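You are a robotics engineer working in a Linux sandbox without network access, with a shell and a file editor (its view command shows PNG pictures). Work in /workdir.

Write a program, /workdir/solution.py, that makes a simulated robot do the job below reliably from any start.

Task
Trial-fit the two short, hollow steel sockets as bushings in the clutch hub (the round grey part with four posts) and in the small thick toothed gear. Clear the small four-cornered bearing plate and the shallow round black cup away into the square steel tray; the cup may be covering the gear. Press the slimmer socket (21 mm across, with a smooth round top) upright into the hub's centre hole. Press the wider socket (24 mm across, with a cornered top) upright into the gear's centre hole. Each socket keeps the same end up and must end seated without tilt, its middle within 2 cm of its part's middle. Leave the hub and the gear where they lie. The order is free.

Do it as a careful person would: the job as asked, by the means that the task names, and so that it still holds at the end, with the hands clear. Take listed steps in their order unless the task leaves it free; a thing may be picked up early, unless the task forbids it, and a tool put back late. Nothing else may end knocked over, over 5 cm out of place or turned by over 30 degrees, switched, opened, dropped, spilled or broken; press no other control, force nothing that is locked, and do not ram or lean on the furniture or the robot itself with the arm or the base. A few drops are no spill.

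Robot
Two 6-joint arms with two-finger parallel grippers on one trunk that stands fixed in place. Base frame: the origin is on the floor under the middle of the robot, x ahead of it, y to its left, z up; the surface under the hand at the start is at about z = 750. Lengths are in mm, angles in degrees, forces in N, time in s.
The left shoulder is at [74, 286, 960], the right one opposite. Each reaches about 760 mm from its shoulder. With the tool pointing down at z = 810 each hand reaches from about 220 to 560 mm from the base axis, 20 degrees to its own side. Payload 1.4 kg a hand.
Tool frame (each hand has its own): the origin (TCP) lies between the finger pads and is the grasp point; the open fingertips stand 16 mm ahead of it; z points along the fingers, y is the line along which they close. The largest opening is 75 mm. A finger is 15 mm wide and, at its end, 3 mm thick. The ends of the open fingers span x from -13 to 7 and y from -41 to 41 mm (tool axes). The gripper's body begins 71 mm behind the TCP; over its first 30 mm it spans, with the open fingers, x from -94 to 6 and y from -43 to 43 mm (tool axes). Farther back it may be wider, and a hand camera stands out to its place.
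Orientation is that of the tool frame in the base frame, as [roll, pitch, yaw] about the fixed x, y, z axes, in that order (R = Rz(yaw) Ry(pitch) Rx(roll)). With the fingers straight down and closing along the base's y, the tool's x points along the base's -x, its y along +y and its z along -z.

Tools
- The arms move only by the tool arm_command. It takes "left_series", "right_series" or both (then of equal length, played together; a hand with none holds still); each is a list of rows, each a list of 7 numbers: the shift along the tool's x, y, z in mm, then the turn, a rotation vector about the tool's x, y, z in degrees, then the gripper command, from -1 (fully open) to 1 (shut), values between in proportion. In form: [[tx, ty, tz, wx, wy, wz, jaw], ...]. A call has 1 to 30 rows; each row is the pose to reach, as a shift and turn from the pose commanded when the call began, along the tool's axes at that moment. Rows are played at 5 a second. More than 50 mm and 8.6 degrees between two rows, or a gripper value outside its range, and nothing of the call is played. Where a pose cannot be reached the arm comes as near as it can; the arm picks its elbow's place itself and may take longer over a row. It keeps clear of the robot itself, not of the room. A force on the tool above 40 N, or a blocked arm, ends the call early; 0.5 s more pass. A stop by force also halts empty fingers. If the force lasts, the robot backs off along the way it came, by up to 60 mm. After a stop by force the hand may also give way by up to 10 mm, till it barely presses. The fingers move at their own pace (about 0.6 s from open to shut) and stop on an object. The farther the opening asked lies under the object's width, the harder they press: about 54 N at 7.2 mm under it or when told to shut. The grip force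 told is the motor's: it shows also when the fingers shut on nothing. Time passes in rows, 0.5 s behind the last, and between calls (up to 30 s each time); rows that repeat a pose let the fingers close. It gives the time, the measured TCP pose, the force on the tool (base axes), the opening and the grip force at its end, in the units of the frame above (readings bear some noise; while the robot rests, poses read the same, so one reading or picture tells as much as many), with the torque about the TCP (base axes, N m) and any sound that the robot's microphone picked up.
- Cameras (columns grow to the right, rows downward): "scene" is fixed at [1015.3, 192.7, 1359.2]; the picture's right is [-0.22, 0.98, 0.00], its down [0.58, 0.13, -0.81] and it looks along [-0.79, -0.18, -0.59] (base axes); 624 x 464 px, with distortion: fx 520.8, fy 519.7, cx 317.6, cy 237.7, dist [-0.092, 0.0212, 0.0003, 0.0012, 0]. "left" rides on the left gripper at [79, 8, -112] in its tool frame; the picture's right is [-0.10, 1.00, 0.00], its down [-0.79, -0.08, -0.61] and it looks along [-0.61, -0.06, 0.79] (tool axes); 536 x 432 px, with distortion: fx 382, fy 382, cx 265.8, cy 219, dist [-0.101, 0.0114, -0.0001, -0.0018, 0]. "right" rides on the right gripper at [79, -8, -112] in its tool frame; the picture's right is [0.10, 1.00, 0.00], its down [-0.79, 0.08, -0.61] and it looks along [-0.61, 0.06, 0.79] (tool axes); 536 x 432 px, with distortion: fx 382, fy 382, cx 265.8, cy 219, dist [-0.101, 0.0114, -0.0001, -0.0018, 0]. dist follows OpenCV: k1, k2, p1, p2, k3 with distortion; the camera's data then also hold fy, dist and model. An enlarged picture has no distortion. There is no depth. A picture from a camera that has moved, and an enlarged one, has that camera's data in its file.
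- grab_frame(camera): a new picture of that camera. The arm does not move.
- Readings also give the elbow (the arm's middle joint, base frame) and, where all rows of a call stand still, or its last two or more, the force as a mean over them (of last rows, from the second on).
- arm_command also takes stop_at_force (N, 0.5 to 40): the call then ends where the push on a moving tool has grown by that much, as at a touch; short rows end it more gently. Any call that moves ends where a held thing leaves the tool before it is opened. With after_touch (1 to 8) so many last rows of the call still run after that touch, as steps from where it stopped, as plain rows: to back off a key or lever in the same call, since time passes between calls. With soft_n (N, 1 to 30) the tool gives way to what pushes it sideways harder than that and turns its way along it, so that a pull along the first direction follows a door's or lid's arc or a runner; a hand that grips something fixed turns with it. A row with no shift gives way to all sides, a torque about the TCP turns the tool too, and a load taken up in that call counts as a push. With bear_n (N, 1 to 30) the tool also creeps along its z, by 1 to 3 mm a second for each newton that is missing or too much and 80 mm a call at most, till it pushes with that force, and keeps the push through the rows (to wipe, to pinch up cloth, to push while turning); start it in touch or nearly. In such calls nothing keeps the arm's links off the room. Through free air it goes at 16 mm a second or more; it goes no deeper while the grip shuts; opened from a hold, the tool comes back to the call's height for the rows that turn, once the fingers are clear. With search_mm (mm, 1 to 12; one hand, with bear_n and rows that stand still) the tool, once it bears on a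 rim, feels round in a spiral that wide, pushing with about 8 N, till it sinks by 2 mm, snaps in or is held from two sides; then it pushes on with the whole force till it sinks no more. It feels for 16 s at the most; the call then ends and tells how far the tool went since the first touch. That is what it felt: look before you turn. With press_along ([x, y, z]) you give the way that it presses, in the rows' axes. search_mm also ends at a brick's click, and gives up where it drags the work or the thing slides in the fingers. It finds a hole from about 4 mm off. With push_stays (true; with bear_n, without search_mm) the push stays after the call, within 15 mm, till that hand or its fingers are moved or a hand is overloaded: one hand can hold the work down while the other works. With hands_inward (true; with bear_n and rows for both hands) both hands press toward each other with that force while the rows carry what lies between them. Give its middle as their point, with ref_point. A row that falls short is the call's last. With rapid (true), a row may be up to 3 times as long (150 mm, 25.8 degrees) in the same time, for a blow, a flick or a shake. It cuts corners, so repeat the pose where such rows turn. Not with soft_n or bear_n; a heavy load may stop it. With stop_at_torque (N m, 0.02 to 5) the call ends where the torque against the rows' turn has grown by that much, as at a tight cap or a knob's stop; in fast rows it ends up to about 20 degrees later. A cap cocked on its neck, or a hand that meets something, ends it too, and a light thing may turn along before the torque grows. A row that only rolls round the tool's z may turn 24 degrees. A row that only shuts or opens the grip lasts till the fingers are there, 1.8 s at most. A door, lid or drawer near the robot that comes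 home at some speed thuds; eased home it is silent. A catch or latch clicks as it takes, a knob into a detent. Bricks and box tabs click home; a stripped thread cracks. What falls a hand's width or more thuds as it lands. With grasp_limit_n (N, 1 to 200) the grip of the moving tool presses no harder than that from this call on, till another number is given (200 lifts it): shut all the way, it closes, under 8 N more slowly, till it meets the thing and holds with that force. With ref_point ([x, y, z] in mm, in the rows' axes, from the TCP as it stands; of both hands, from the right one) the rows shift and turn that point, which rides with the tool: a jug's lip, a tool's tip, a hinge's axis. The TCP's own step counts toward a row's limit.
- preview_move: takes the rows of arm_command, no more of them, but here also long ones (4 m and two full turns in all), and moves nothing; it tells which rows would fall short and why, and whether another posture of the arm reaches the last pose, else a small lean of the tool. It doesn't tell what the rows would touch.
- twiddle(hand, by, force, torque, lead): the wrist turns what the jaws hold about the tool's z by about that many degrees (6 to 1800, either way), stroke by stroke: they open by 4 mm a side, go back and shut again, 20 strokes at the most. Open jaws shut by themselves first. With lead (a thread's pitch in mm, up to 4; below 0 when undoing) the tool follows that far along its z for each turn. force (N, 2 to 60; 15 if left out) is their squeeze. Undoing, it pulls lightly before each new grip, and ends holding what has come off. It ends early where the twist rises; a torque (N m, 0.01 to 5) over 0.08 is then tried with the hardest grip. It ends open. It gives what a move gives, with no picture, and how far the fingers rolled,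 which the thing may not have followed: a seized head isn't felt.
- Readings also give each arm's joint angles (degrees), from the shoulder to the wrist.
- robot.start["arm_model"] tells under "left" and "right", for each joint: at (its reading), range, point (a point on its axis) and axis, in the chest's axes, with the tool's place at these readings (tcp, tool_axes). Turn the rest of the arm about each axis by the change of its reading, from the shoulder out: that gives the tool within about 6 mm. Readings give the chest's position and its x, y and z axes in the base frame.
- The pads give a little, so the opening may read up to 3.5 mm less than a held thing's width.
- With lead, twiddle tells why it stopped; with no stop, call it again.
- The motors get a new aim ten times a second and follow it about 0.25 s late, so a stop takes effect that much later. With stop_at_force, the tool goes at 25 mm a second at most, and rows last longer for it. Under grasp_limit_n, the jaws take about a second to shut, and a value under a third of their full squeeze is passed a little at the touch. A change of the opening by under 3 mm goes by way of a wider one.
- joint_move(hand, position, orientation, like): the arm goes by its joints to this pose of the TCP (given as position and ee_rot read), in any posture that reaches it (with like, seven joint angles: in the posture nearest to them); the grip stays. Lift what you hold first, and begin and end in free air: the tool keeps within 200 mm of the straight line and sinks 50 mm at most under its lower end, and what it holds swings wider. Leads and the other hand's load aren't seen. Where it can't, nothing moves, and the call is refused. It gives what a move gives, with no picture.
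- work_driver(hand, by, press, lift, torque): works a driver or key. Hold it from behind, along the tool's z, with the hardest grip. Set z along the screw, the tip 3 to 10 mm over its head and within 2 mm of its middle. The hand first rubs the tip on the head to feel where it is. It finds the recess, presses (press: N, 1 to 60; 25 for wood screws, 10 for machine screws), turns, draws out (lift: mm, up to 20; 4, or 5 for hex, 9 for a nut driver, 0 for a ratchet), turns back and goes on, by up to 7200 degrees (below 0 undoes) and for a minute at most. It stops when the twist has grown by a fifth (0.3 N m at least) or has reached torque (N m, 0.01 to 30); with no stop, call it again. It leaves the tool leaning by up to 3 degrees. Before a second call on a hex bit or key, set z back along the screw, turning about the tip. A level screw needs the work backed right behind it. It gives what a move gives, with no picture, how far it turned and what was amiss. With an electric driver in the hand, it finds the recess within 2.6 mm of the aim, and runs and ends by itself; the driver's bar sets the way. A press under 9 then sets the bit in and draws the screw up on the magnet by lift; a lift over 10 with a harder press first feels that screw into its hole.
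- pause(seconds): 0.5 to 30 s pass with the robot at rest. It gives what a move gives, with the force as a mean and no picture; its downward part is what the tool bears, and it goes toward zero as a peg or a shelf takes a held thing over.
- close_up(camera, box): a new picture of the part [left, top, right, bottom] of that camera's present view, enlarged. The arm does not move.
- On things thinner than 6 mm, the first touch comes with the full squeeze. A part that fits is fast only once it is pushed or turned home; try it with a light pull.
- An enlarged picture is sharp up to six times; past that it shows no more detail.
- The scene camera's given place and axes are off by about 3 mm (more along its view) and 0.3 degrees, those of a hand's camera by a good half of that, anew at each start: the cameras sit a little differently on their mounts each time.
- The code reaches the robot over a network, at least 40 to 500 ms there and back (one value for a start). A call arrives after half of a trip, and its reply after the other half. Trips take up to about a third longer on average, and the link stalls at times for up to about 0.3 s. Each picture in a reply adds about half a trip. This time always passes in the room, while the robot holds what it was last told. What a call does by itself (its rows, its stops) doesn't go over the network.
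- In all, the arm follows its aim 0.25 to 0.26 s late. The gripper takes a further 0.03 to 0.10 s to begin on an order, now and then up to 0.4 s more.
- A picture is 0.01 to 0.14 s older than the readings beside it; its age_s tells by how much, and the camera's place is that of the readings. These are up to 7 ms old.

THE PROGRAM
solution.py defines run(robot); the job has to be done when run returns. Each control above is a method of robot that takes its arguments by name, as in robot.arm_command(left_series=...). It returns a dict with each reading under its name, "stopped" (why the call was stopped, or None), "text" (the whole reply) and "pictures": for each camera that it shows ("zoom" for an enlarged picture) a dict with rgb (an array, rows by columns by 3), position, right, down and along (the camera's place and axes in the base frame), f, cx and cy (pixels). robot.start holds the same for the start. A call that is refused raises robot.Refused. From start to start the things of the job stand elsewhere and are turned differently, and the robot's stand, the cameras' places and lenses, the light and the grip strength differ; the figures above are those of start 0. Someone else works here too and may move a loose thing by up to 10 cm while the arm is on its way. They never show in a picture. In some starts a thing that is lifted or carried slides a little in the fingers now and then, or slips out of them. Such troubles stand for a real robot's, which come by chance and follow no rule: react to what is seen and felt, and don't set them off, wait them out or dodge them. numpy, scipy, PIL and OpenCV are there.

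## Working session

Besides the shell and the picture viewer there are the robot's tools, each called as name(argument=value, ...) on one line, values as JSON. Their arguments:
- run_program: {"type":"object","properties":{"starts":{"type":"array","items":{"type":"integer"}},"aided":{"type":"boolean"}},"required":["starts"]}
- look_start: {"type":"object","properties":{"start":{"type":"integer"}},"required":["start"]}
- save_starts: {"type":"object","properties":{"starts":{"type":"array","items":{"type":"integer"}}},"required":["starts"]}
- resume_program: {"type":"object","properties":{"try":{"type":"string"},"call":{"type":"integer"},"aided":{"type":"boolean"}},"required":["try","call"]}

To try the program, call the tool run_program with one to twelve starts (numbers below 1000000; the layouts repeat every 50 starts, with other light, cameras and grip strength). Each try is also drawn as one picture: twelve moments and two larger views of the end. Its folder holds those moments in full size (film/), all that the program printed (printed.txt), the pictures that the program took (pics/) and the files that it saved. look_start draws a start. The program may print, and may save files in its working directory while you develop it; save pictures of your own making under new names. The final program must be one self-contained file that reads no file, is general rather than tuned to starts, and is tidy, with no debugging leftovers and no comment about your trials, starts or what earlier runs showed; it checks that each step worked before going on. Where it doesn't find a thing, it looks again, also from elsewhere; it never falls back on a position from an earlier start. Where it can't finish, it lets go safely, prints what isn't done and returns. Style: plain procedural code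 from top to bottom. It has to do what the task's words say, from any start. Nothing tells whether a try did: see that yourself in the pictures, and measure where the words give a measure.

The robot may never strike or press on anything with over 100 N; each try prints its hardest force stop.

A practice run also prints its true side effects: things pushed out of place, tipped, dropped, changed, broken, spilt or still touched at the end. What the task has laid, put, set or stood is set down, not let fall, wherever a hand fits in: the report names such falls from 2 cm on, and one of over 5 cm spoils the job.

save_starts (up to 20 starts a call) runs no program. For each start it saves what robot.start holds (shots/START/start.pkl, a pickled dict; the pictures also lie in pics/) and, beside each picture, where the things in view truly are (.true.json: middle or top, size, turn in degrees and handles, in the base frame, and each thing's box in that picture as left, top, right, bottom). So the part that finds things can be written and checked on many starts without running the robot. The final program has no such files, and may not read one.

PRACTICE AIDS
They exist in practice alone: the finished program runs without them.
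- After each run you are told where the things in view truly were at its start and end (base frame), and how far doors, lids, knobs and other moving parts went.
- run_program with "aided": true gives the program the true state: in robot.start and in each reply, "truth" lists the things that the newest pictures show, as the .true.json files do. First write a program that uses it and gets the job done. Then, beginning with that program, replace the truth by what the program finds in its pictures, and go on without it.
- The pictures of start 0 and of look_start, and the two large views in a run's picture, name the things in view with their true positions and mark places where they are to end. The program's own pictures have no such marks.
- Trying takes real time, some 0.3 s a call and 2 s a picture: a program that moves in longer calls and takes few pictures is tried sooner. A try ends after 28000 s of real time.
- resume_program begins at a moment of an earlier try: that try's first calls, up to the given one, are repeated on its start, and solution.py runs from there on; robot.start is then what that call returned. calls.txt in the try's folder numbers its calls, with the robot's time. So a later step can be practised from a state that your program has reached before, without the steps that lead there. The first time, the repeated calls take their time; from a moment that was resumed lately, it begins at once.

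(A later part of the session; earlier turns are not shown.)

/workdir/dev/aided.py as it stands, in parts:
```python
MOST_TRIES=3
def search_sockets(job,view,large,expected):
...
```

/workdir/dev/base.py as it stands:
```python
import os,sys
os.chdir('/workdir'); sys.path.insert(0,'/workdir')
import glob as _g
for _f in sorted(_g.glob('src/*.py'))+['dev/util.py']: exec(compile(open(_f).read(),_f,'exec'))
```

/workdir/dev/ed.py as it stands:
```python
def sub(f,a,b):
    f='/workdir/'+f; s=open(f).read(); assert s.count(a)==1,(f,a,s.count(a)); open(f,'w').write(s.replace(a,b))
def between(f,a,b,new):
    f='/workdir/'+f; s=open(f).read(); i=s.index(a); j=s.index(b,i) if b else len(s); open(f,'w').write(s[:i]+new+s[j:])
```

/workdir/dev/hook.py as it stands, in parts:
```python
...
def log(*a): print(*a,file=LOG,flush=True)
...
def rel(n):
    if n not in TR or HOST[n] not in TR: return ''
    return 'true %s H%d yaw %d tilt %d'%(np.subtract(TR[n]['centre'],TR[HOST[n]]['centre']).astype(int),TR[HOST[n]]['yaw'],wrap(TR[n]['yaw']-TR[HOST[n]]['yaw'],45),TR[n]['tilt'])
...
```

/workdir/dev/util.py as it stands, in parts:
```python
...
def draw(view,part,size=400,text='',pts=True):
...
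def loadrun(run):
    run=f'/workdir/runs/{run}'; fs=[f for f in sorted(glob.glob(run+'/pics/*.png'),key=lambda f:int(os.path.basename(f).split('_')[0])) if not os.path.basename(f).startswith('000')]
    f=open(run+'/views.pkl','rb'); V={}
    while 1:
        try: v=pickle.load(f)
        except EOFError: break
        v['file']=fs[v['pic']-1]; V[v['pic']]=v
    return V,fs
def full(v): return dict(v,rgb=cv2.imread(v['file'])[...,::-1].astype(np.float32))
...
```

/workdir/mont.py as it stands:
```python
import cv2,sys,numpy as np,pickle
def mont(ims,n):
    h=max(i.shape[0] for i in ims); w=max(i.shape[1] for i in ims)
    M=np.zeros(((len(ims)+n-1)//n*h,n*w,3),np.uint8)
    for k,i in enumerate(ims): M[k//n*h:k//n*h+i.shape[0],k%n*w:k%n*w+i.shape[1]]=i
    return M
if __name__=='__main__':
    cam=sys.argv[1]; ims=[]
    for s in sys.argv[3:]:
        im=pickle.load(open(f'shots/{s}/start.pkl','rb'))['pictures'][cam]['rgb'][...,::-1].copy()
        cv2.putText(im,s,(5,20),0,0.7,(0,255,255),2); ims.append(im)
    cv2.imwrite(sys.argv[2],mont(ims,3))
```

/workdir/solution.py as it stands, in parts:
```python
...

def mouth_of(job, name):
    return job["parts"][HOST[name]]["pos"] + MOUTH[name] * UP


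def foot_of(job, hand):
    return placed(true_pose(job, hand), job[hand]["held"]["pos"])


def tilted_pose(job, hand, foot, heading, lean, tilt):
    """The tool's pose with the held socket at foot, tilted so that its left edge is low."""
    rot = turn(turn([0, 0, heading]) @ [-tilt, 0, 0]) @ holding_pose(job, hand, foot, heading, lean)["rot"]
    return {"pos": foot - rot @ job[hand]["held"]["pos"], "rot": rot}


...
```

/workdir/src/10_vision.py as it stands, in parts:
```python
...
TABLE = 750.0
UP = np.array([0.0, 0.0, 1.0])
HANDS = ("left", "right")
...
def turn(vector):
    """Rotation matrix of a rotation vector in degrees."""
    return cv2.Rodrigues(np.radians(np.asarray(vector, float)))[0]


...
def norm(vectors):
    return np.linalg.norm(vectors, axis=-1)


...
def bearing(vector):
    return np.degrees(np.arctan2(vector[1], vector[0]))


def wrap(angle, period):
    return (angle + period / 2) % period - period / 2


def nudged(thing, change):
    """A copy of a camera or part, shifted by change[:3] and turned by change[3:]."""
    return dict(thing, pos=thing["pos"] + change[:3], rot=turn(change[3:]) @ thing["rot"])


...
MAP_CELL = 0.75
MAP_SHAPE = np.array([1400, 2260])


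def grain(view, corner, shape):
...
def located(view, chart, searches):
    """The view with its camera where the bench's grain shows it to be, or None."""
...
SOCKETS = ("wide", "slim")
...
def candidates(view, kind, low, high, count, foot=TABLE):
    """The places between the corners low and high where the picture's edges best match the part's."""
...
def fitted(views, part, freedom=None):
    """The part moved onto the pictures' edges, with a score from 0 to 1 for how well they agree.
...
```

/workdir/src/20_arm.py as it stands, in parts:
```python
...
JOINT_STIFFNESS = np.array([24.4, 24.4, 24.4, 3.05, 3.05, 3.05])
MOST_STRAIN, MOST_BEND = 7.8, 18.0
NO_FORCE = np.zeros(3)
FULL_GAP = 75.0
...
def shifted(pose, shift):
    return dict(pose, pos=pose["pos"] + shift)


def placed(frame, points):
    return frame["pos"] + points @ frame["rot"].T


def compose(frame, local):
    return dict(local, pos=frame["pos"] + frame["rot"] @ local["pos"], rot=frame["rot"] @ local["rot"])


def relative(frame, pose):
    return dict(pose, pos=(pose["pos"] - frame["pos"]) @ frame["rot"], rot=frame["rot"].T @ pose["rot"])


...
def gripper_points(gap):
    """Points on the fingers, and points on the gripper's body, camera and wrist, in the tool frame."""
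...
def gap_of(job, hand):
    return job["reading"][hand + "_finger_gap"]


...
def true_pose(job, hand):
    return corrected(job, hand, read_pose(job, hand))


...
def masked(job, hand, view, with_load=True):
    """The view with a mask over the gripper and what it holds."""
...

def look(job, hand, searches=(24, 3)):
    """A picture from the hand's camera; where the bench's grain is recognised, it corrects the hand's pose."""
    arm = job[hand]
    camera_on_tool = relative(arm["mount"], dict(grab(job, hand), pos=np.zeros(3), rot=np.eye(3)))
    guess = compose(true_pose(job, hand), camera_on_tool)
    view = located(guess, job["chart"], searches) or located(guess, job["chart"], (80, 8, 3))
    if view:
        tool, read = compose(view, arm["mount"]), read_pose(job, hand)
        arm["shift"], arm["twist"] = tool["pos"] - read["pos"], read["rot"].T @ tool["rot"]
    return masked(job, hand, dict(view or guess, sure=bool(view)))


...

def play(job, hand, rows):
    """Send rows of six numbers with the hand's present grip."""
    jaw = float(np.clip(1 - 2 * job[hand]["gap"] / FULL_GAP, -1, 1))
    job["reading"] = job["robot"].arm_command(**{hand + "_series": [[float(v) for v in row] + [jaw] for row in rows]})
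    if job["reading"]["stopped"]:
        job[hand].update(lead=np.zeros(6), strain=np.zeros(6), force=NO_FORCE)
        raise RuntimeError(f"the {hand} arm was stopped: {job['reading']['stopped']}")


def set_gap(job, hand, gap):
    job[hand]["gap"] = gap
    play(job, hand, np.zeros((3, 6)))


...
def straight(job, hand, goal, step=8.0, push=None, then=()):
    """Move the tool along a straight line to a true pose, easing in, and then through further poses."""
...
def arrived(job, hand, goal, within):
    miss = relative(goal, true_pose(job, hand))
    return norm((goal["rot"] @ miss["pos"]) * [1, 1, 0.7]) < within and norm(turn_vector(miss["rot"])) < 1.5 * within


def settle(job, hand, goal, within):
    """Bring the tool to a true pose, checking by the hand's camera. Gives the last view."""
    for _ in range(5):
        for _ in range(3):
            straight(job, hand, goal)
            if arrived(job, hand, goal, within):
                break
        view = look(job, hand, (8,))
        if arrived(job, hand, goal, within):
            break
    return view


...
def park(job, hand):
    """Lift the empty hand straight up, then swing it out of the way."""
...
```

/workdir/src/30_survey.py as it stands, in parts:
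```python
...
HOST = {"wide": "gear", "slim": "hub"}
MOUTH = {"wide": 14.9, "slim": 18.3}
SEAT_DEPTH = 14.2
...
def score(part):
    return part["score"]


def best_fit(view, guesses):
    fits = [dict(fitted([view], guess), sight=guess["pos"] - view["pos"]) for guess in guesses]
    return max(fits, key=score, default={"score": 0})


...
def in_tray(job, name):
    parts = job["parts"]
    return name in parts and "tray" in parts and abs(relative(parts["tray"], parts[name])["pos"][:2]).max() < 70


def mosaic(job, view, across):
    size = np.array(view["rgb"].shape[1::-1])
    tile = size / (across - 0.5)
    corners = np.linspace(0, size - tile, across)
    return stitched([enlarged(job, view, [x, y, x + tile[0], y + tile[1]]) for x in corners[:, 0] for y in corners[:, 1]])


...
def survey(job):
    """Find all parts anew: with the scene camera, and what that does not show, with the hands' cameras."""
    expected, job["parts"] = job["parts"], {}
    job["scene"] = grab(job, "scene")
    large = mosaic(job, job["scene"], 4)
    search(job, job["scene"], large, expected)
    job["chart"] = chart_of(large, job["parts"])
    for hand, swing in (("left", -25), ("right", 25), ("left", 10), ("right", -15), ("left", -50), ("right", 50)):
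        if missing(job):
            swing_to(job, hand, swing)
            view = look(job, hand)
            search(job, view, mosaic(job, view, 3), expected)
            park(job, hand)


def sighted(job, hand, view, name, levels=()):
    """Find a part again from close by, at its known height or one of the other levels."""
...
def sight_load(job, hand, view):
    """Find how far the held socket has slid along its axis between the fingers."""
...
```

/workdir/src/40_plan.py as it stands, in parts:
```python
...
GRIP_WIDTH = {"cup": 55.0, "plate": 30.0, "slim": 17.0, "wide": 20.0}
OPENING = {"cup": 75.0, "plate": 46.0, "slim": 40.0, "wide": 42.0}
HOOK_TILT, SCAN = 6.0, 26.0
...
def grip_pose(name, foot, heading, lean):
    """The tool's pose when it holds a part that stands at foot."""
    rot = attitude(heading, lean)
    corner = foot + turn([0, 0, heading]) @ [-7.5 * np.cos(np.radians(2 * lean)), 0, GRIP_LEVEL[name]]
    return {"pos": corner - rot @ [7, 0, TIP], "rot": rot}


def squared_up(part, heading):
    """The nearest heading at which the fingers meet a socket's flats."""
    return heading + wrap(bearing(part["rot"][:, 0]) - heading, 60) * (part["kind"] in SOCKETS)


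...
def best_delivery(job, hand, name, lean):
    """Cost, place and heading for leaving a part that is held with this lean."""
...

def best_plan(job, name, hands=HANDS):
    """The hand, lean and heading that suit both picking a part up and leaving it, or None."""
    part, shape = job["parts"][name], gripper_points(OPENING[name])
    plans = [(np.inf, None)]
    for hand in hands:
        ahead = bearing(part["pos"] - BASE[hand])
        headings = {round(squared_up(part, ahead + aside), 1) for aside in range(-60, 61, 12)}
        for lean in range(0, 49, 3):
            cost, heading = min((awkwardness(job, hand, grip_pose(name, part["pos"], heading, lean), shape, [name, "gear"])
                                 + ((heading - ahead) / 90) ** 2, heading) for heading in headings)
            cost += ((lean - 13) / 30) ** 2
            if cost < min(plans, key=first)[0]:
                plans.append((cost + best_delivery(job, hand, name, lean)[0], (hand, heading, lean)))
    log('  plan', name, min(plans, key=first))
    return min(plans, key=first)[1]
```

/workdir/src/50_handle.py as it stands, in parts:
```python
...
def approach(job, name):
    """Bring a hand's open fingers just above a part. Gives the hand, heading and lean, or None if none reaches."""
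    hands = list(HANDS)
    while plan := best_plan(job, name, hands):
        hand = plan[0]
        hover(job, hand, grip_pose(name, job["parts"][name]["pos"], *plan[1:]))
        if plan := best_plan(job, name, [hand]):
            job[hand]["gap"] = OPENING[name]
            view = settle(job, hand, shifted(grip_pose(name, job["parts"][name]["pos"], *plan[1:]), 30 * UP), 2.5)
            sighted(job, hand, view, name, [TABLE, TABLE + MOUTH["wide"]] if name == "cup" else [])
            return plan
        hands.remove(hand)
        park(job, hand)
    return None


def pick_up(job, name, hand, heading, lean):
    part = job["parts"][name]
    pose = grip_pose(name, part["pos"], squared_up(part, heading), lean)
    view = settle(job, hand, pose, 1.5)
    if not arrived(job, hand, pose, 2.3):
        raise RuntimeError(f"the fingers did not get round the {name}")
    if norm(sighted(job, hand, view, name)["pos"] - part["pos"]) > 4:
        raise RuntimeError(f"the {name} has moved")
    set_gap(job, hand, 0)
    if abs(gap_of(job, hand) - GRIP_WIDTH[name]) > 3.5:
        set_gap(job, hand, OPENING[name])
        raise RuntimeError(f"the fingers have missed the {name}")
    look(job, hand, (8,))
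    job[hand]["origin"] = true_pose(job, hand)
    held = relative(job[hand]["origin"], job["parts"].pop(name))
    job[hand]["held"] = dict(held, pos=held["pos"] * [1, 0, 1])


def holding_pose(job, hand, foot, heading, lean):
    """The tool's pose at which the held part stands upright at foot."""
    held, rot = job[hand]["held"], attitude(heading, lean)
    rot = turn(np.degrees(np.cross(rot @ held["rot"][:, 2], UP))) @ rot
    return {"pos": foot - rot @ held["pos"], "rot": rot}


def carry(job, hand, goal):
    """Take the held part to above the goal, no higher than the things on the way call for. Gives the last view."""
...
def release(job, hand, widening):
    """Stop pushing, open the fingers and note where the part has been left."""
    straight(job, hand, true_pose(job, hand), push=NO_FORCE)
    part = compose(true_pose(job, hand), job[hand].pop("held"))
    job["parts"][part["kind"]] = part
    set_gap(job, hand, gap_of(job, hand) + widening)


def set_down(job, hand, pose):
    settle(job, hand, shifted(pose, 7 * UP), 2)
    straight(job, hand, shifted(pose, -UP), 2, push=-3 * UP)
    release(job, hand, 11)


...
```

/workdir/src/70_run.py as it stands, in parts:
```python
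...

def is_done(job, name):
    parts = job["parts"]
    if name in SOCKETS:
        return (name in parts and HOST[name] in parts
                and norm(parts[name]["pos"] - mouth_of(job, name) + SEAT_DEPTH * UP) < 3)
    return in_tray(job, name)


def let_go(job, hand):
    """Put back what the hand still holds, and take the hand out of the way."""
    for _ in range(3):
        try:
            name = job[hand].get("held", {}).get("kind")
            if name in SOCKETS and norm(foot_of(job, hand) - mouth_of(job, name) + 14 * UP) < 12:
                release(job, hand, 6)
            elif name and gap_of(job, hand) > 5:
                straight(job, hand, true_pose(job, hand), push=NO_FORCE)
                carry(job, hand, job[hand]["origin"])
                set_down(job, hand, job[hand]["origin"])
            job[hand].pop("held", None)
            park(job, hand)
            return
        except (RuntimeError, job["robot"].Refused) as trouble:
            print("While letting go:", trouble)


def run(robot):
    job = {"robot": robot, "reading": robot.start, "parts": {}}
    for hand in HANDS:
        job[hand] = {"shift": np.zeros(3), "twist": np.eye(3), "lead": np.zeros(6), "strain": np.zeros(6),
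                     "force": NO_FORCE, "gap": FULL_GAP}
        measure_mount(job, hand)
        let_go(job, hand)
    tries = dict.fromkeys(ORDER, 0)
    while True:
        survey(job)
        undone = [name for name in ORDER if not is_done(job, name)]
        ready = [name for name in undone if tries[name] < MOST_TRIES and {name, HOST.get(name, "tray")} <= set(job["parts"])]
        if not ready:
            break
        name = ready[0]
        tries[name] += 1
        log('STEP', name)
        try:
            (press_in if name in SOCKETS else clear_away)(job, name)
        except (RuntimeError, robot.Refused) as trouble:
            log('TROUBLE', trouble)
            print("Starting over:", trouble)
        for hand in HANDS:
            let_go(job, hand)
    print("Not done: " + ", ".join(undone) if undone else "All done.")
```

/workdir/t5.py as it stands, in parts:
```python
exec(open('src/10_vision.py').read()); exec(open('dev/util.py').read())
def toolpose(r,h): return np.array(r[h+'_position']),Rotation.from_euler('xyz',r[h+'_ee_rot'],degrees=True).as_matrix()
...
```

```bash
cd /workdir && cat >> dev/util.py <<'E'
def fakejob(v):
    job={'parts':v['parts'],'reading':{}}
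    for h in v['tools']:
        job[h]={'shift':np.zeros(3),'twist':np.eye(3)}
        if v['held'][h]: job[h]['held']=v['held'][h]
        job['reading'].update({h+'_position':v['tools'][h]['pos'],h+'_ee_rot':Rotation.from_matrix(v['tools'][h]['rot']).as_euler('xyz',degrees=True),h+'_finger_gap':v['gaps'][h]})
    return job
E
cat > dev/b1.py <<'E'
exec(open('/workdir/dev/base.py').read())
ims=[]
for run,name in (('026_start12','slim'),('026_start4','wide'),('027_start27','slim')):
    V,fs=loadrun(run); host=None; print(run)
    for k,v in V.items():
        if not v['tag'].startswith('look'): continue
        h=v['tag'].split()[1]; held=v['held'][h]
        if not held or held['kind']!=name: continue
        foot=placed(v['tools'][h],held['pos']); H=v['parts'][HOST[name]]
        if norm(foot-H['pos']-MOUTH[name]*UP)>12 and host is None: continue
        job=fakejob(v); w=masked(job,h,full(v))
        if host is None:
            kind='posts' if name=='slim' else 'gear'
            host=best_fit(w,[dict(H,kind=kind)]+candidates(w,kind,H['pos']-5,H['pos']+5,2,H['pos'][2]))
        t=time.time(); host=fitted([w],fitted([w],host)); T=v['truth'][HOST[name]]
        print(k,(host['pos'][:2]-T['centre'][:2]).round(1),'%.1f'%wrap(bearing(host['rot'][:,0])-T['yaw'],90),'%.2f'%host['score'],end=' | ')
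        last=w
    print(); ims.append(draw(last,host,450))
cv2.imwrite('v/b1.png',np.hstack(ims))
E
python dev/b1.py
```

```text
026_start12
37 [-2.7 -3.4] 32.9 0.94 | 38 [-2.6 -3.4] 33.1 0.94 | 39 [-2.6 -3.5] 32.9 0.94 | 40 [-2.6 -3.4] 32.8 0.95 | 41 [-2.6 -3.4] 32.9 0.95 | 42 [-2.7 -3.5] 33.0 0.95 | 43 [-2.7 -3.4] 33.0 0.95 | 44 [-2.6 -3.5] 32.8 0.95 | 45 [-2.7 -3.4] 32.9 0.94 | 46 [-2.4 -3.3] 33.6 0.95 | 47 [-2.3 -3.1] 33.4 0.92 | 48 [-2.3 -3. ] 33.6 0.93 | 49 [-2.3 -3. ] 33.7 0.93 | 50 [-2.2 -3. ] 33.7 0.93 | 51 [-2.3 -3.1] 33.6 0.93 | 52 [-2.2 -3. ] 33.6 0.93 | 53 [-2.2 -3.2] 33.6 0.92 | 54 [-2.2 -3. ] 33.6 0.93 | 55 [-2.3 -2.9] 33.7 0.93 | 56 [-2.2 -3. ] 33.6 0.93 | 57 [-2.2 -3. ] 33.6 0.93 | 58 [-2.2 -2.9] 33.7 0.93 | 59 [-2.2 -3. ] 33.7 0.93 | 
026_start4
129 [-3.   1.6] 0.0 0.97 | 132 [-2.9  1.5] 0.0 0.91 | 133 [-2.9  1.5] 0.0 0.95 | 134 [-3.   1.6] 0.0 0.94 | 135 [-3.   1.6] 0.0 0.93 | 136 [-3.   1.7] 0.0 0.95 | 137 [-3.2  1.8] 2.0 0.95 | 138 [-2.6  2.1] 4.0 0.95 | 139 [-2.6  2.1] 4.0 0.95 | 140 [-2.6  2.2] 4.0 0.95 | 141 [-2.6  2.1] 4.0 0.95 | 142 [-2.6  2.1] 4.0 0.95 | 
027_start27
37 [4.2 1.6] 33.0 0.83 | 38 [4.3 1.5] 33.1 0.84 | 39 [4.4 1.4] 33.2 0.84 | 40 [4.4 1.5] 33.1 0.85 | 41 [4.4 1.5] 33.0 0.85 | 42 [4.4 1.5] 33.3 0.85 | 43 [4.3 1.6] 33.2 0.86 | 44 [4.3 1.5] 33.2 0.88 | 45 [4.5 1.4] 33.4 0.86 | 46 [4.2 1.5] 33.3 0.89 | 47 [4.2 1.5] 33.4 0.88 | 50 [4.4 1.1] 33.4 0.86 | 51 [4.5 1.2] 33.5 0.87 | 52 [ 2.5 -1.6] 35.0 0.24 | 53 [4.2 1.7] 33.3 0.86 | 54 [4.4 1.3] 33.5 0.86 | 55 [4.  1.3] 33.3 0.88 | 56 [4.2 1.4] 33.3 0.89 | 59 [4.2 1.4] 33.0 0.84 | 60 [4.3 1.4] 33.1 0.83 | 61 [4.3 1.4] 33.2 0.85 | 62 [4.3 1.4] 32.9 0.86 | 63 [4.  1.8] 33.4 0.86 | 64 [3.9 2. ] 33.4 0.86 | 65 [4.4 1.8] 33.0 0.85 | 66 [4.7 1.5] 33.3 0.84 | 67 [4.1 1.4] 33.8 0.83 | 
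```

View /workdir/v/b1.png

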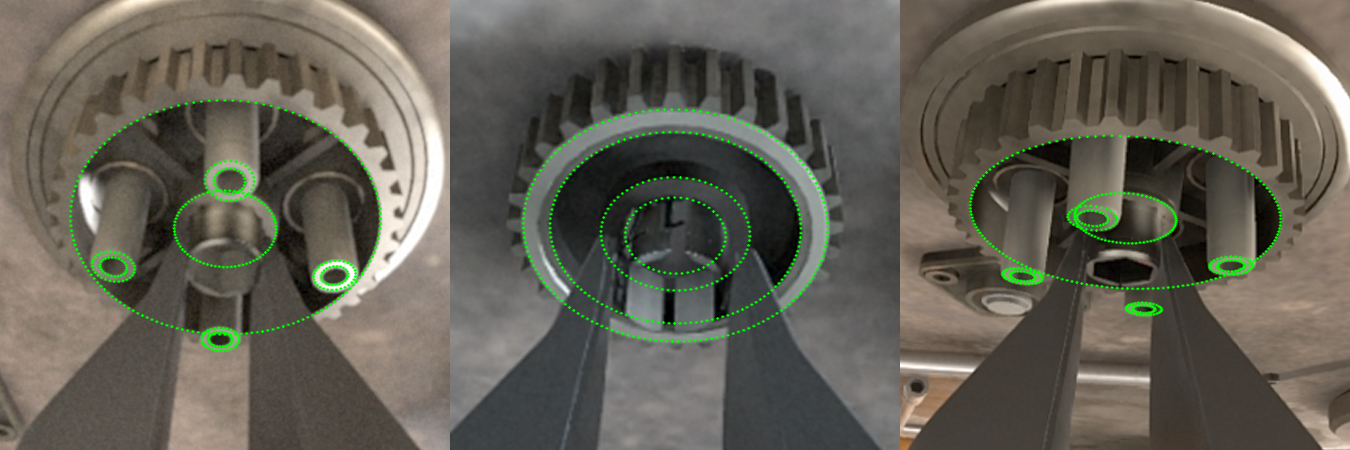

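```bash
cd /workdir && git status 2>/dev/null | head -3; grep -n "swings\|twists" src/40_plan.py; grep -B12 -A3 "TROUBLE" runs/027_start0/log.txt | cut -c1-200 | head -40; grep -B8 -A25 "TROUBLE" runs/027_start13/log.txt | grep -v "^    #" | cut -c1-170 | head -50
```

```text
72:        swings = [(0, 0), (-SCAN, -HOOK_TILT), (SCAN, -HOOK_TILT)]
74:        spots, swings = tray_spots(job, name), [(0, 0)]
80:                                    [name, HOST.get(name)]) for twist, tilt in swings)
      TRUE slim [428.0, -37.0, 795.0] -66.0 6 [780.0, 810.0]
      TRUE hub [429.0, -36.0, 781.0] -156.0 4 [760.0, 802.0]
    look pic 64 l 237 tool [416.8 -34.5 817. ] [-67.9 -12.2   6. ] shift [-2.2 12.3 -7.2] [1.5 3.6 5.2]
    #120 t168 l 5 [420.6, -44.6, 822.5] F [4.2, -4.5, -4.1] gap 17.0 53.8   
      TRUE slim [430.0, -35.0, 794.0] -66.0 7 [779.0, 809.0]
      TRUE hub [431.0, -34.0, 780.0] -156.0 6 [758.0, 802.0]
    look pic 65 l 227 tool [418.4 -32.7 816. ] [-67.9 -12.2   6.7] shift [-2.2 11.9 -6.5] [1.5 3.5 5.2]
    zoom pic 66 left
  load [-0.   0.   0.6] [ 0.   0.  -0.6] 0.89
      TRUE hub [432.0, -34.0, 780.0] -156.0 6 [758.0, 802.0]
    zoom pic 67 left
  sighted hub [425.8 -41.4 750. ] [ 4.9 -6.5  0. ] 0.38 yaw 33.1
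TROUBLE the hub is not where it was
    #124 t171 l 5 [420.6, -44.4, 822.5] F [3.5, -3.9, -3.2] gap 17.0 53.6   
    #125 t173 l 6 [420.1, -43.7, 835.6] F [-0.5, 1.0, -4.1] gap 17.0 53.8   
      TRUE slim [430.0, -34.0, 807.0] -66.0 7 [791.0, 822.0]
  ROCK hd -45 t6 [-0.2 -0.7 -0.8] tilt 5.6 Fz 14.2 true [ 1  1 15] H-98 yaw 8 tilt 6
      TRUE slim [513.0, -22.0, 779.0] -52.0 6 [764.0, 795.0]
    look pic 77 l 90 tool [507.9 -14.9 800.5] [-49.5 -29.6  -6. ] shift [-2.8 -9.3  7.3] [ 0.2 -5.   3.3]
  ROCK hd -52 t6 [-0.5 -0.4 -3. ] tilt 5.3 Fz 13.6 true [ 1  1 13] H-98 yaw 1 tilt 6
      TRUE slim [513.0, -23.0, 773.0] -51.0 2 [759.0, 788.0]
      TRUE hub [514.0, -24.0, 766.0] -96.0 0 [750.0, 783.0]
TROUBLE the left arm was stopped: stopped in row 20 (left hand): the arm was blocked; the commanded pose is now the measured one
      TRUE slim [513.0, -23.0, 773.0] -51.0 1 [759.0, 787.0]
      TRUE hub [513.0, -23.0, 766.0] -96.0 0 [750.0, 782.0]
      TRUE slim [513.0, -23.0, 773.0] -51.0 0 [759.0, 787.0]
  search tray [422.6 261.8 750. ] 0.99
  search hub [510.7 -22.1 750. ] 0.92
  search cup [ 455.5 -162.   758. ] 0.91
  search gear [531.1  -8.6 750. ] 0.52
  search plate [647.6 -30.4 750. ] 0.97
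  search stool [663.4 304.  750. ] 0.86
    zoom pic 95 scene
  search wide [ 383.4 -127.5  750. ] 0.64
    zoom pic 96 scene
  search slim [510.7 -21.6 759. ] 0.78
STEP slim
  plan slim (inf, None)
TROUBLE no hand reaches both the slim socket and the hub
  search tray [422.6 261.8 750. ] 0.99
  search hub [510.7 -22.1 750. ] 0.92
  search cup [ 455.5 -161.9  758. ] 0.92
  search gear [531.   -8.6 750. ] 0.51
  search plate [647.6 -30.4 750. ] 0.97
  search stool [663.4 304.  750. ] 0.87
    zoom pic 114 scene
  search wide [ 383.9 -127.   750. ] 0.64
    zoom pic 115 scene
  search slim [510.7 -21.5 759. ] 0.78
```

```bash
cd /workdir && cat > src/60_press.py <<'E'


# ---------------------------------------------------------------- pressing a socket in

ENTRY_FORCE = {"wide": 15.0, "slim": 19.0}
SEAT_FORCE = {"wide": 19.0, "slim": 24.0}
TWIST_STEP = 5.0
SPLINE_FROM_POST, SPLINE_PITCH = 12.6, 15.0


def foot_of(job, hand):
    return placed(true_pose(job, hand), job[hand]["held"]["pos"])


def in_step(job, name, heading):
    """The nearest heading at which the held socket can mesh with the hub's splines."""
    if name == "slim":
        return heading + wrap(yaw_of(job["parts"]["hub"]) + SPLINE_FROM_POST - heading, SPLINE_PITCH)
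    return heading


def tilted_pose(job, hand, foot, heading, lean, tilt):
    """The tool's pose with the held socket at foot, tilted so that its far edge is low."""
    rot = turn(turn([0, 0, heading]) @ [0, tilt, 0]) @ holding_pose(job, hand, foot, heading, lean)["rot"]
    return {"pos": foot - rot @ job[hand]["held"]["pos"], "rot": rot}


def rock(job, hand, heading, lean, tilt, force, swings):
    """Bear on the socket where it is, twisting it to and fro. Gives its foot's place from the hole's mouth."""
    name, foot, frame = job[hand]["held"]["kind"], foot_of(job, hand), turn([0, 0, heading])
    aside = ((foot - mouth_of(job, name)) @ frame)[1]
    poses = [tilted_pose(job, hand, foot, heading + twist, lean, tilt) for twist in [0] + [3, 4, 0, -3, -4, 0] * swings]
    straight(job, hand, poses[0], push=force * frame @ [0.1, np.clip(-0.03 * aside, -0.06, 0.06), -1], then=poses[1:])
    view = look(job, hand)
    host = fitted([view], fitted([view], job["parts"][HOST[name]]))
    job["parts"][HOST[name]] = host if score(host) > 0.65 else sighted(job, hand, view, HOST[name])
    off = (foot_of(job, hand) - mouth_of(job, name)) @ frame
    log('  ROCK hd %.0f t%.0f' % (heading, tilt), off, 'ph %.0f' % (heading - in_step(job, name, heading)), 'Fz', job['reading'][hand + '_ft_force'][2], rel(name))
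    return off


def land(job, hand, name, heading, lean):
    """Set the tilted socket down just short of its hole, so that its low edge dips into it."""
    mouth = mouth_of(job, name)
    pose = tilted_pose(job, hand, mouth + turn([0, 0, heading]) @ [-2.5, 0, 0], heading, lean, HOOK_TILT)
    settle(job, hand, shifted(pose, 5 * UP), 1.3)
    for below in (2, 4, 6):
        straight(job, hand, shifted(pose, -below * UP), 2, push=NO_FORCE)
        if foot_of(job, hand)[2] < mouth[2] + 0.5:
            break
    log('  LAND', below, (foot_of(job, hand) - mouth) @ turn([0, 0, heading]))


def twist_in(job, hand, name, headings, lean):
    """Press the low edge against the hole's wall and turn on through the headings till the socket sinks.

    Gives the heading at which it did, or None."""
    rim, yaw = -1.0, yaw_of(job["parts"][HOST[name]])
    for heading in headings:
        off = rock(job, hand, heading, lean, HOOK_TILT, ENTRY_FORCE[name], 2 if heading == headings[0] else 1)
        if norm(off[:2]) > 6:
            break
        rim = max(rim, off[2])
        turned = abs(wrap(yaw_of(job["parts"][HOST[name]]) - yaw, 90))
        if off[2] < rim - 1 or turned > 3:
            heading = in_step(job, name, heading)
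            if rock(job, hand, heading, lean, HOOK_TILT / 2, ENTRY_FORCE[name], 1)[2] < rim - 3.2 or turned > 9:
                job[hand]["held"]["pos"] = placed(job[hand]["held"], -max(rim, 0) * UP)
                return heading
    return None


def push_home(job, hand, name, heading, lean):
    """Stand the socket upright and press it down till it sinks no more. Gives its depth."""
    depth = 0.0
    for count in range(12):
        off = rock(job, hand, heading, lean, 0, SEAT_FORCE[name], 2)
        progress, depth = -off[2] - depth, -off[2]
        cocked = norm(off[:2]) > 4 and depth < 8
        if cocked or progress < 0.8 and (depth > SEAT_DEPTH - 2 or count > 3):
            break
    return depth


def lift_off(job, hand, name):
    """Raise the hand a little from the socket's part. If the part comes along, set it down again and give False."""
    straight(job, hand, true_pose(job, hand), push=NO_FORCE)
    look(job, hand)
    down, host = true_pose(job, hand), job["parts"][HOST[name]]
    view = settle(job, hand, shifted(down, 11 * UP), 3)
    guesses = [host, compose(true_pose(job, hand), relative(down, host))]
    for _ in range(3):
        guesses = [fitted([view], guess, [5, 5, 5, 2, 2, 5]) for guess in guesses]
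    stayed = max(guesses, key=score)["pos"][2] < TABLE + 2.5
    log('  LIFT', stayed, [(g['pos'] - host['pos'], round(score(g), 2)) for g in guesses])
    if not stayed:
        straight(job, hand, down, 2, push=-2 * UP)
    return stayed


def leave_socket(job, hand, name):
    """Let go of a socket in its hole, and see that the fingers do not take the part with them."""
    release(job, hand, 6)
    for twist in (10, -20, 10):
        if lift_off(job, hand, name):
            return
        set_gap(job, hand, gap_of(job, hand))
        straight(job, hand, nudged(true_pose(job, hand), np.array([0, 0, 0, 0, 0, twist])), push=-6 * UP)


def press_in(job, name):
    plan = approach(job, name)
    if not plan:
        raise RuntimeError(f"no hand reaches both the {name} socket and the {HOST[name]}")
    hand, heading, lean = plan
    entered = depth_of(job, name) > 2
    heading = pick_up(job, name, *plan)
    if entered and (push_home(job, hand, name, heading, lean) > 8 or not lift_off(job, hand, name)):
        return leave_socket(job, hand, name)
    _, spot, middle = best_delivery(job, hand, name, lean)
    if spot is None:
        raise RuntimeError(f"the {HOST[name]} is out of reach")
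    view = carry(job, hand, holding_pose(job, hand, spot, middle, lean))
    for way in (1, -1, 1, -1):
        sight_load(job, hand, view)
        sighted(job, hand, view, HOST[name])
        headings = middle + wrap(in_step(job, name, middle) - middle, TWIST_STEP) + way * TWIST_STEP * np.arange(-4, 5)
        land(job, hand, name, headings[0], lean)
        heading = twist_in(job, hand, name, headings, lean)
        if heading is not None and push_home(job, hand, name, heading, lean) > 8 or not lift_off(job, hand, name):
            return leave_socket(job, hand, name)
        view = look(job, hand)
    raise RuntimeError(f"the {name} socket did not go in")
E
python - <<'E'
exec(open('/workdir/dev/ed.py').read())
sub('src/10_vision.py','def wrap(angle, period):','def yaw_of(part):\n    return bearing(part["rot"][:, 0])\n\n\ndef wrap(angle, period):')
sub('src/20_arm.py','MOST_STRAIN, MOST_BEND = 7.8, 18.0','MOST_STRAIN, MOST_BEND = 7.3, 18.0')
sub('src/20_arm.py','def look(job, hand, searches=(24, 3)):','def look(job, hand):')
sub('src/20_arm.py','''    view = located(guess, job["chart"], searches) or located(guess, job["chart"], (80, 8, 3))
''','''    view = next(filter(None, (located(guess, job["chart"], searches) for searches in GRAIN_SEARCHES)), None)
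''')
sub('src/10_vision.py','MAP_SHAPE = np.array([1400, 2260])\n','MAP_SHAPE = np.array([1400, 2260])\nGRAIN_SEARCHES = ((24, 3), (45, 8, 3), (80, 8, 3))\n')
sub('src/20_arm.py','view = look(job, hand, (8,))','view = look(job, hand)')
between('src/20_arm.py','def play(','def set_gap','''def play(job, hand, rows, touching=False):
    """Send rows of six numbers with the hand's present grip. Tells whether they ran to their end.

    A stop is an error, unless the move was meant to touch and the fingers have kept their hold."""
    jaw, gap = float(np.clip(1 - 2 * job[hand]["gap"] / FULL_GAP, -1, 1)), gap_of(job, hand)
    job["reading"] = job["robot"].arm_command(**{hand + "_series": [[float(v) for v in row] + [jaw] for row in rows]})
    stopped = job["reading"]["stopped"]
    if stopped:
        job[hand].update(lead=np.zeros(6), strain=np.zeros(6), force=NO_FORCE)
        if not touching or abs(gap_of(job, hand) - gap) > 3:
            raise RuntimeError(f"the {hand} arm was stopped: {stopped}")
    return not stopped


''')
sub('src/20_arm.py','        play(job, hand, rows)\n        end','        if not play(job, hand, rows, push is not None):\n            return\n        end')
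sub('src/30_survey.py','def mosaic(','''def mouth_of(job, name):
    return job["parts"][HOST[name]]["pos"] + MOUTH[name] * UP


def depth_of(job, name):
    """How deep a socket stands in its part's hole."""
    if not {name, HOST[name]} <= set(job["parts"]):
        return -np.inf
    off = mouth_of(job, name) - job["parts"][name]["pos"]
    return off[2] if norm(off[:2]) < 5 else -np.inf


def mosaic(''')
sub('src/40_plan.py','wrap(bearing(part["rot"][:, 0]) - heading, 60)','wrap(yaw_of(part) - heading, 60)')
sub('src/40_plan.py','def best_plan(job, name, hands=HANDS):','''def opening(job, name):
    """How wide the fingers go round a part; there is little room round a socket that stands in its part."""
    return GRIP_WIDTH[name] + 10 if name in SOCKETS and depth_of(job, name) > -3 else OPENING[name]


def best_plan(job, name, hands=HANDS):''')
sub('src/40_plan.py','gripper_points(OPENING[name])\n','gripper_points(opening(job, name))\n    under = [other for other, thing in job["parts"].items() if norm((thing["pos"] - part["pos"])[:2]) < 20]\n')
sub('src/40_plan.py','shape, [name, "gear"])','shape, under)')
sub('src/50_handle.py','job[hand]["gap"] = OPENING[name]','job[hand]["gap"] = opening(job, name)')
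between('src/50_handle.py','def pick_up(','def holding_pose','''def pick_up(job, name, hand, heading, lean):
    """Close the fingers on a part. Gives the heading of the grip."""
    part, gap = job["parts"][name], job[hand]["gap"]
    heading = squared_up(part, heading)
    pose = grip_pose(name, part["pos"], heading, lean)
    view = settle(job, hand, pose, 1.5)
    if not arrived(job, hand, pose, 2.3):
        raise RuntimeError(f"the fingers did not get round the {name}")
    if norm(sighted(job, hand, view, name)["pos"] - part["pos"]) > 4:
        raise RuntimeError(f"the {name} has moved")
    set_gap(job, hand, 0)
    if abs(gap_of(job, hand) - GRIP_WIDTH[name]) > 3.5:
        set_gap(job, hand, gap)
        raise RuntimeError(f"the fingers have missed the {name}")
    look(job, hand)
    job[hand]["origin"] = (part["pos"], heading, lean)
    held = relative(true_pose(job, hand), job["parts"].pop(name))
    job[hand]["held"] = dict(held, pos=held["pos"] * [1, 0, 1])
    return heading


''')
between('src/70_run.py','def is_done(','def run(','''def is_done(job, name):
    return depth_of(job, name) > SEAT_DEPTH - 2 if name in SOCKETS else in_tray(job, name)


def put_back(job, hand):
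    """Set down what the hand holds where it came from. A socket that sticks in its hole stays there."""
    name = job[hand]["held"]["kind"]
    if name in SOCKETS and norm(foot_of(job, hand) - mouth_of(job, name) + 8 * UP) < 14 and not lift_off(job, hand, name):
        return leave_socket(job, hand, name)
    straight(job, hand, true_pose(job, hand), push=NO_FORCE)
    pose = holding_pose(job, hand, *job[hand]["origin"])
    carry(job, hand, pose)
    set_down(job, hand, pose)


def let_go(job, hand):
    """Put back what the hand still holds, and take the hand out of the way."""
    for _ in range(3):
        try:
            if "held" in job[hand] and gap_of(job, hand) > 5:
                put_back(job, hand)
            job[hand].pop("held", None)
            park(job, hand)
            return
        except (RuntimeError, job["robot"].Refused) as trouble:
            log('TROUBLE in let_go', trouble)
            print("While letting go:", trouble)


''')
E
sed -i 's/MOST_TRIES=3/MOST_TRIES=4/' dev/aided.py; ./build.sh dev/aided.py; grep -n "(8,)" src/*
```

```text
(no output)
```

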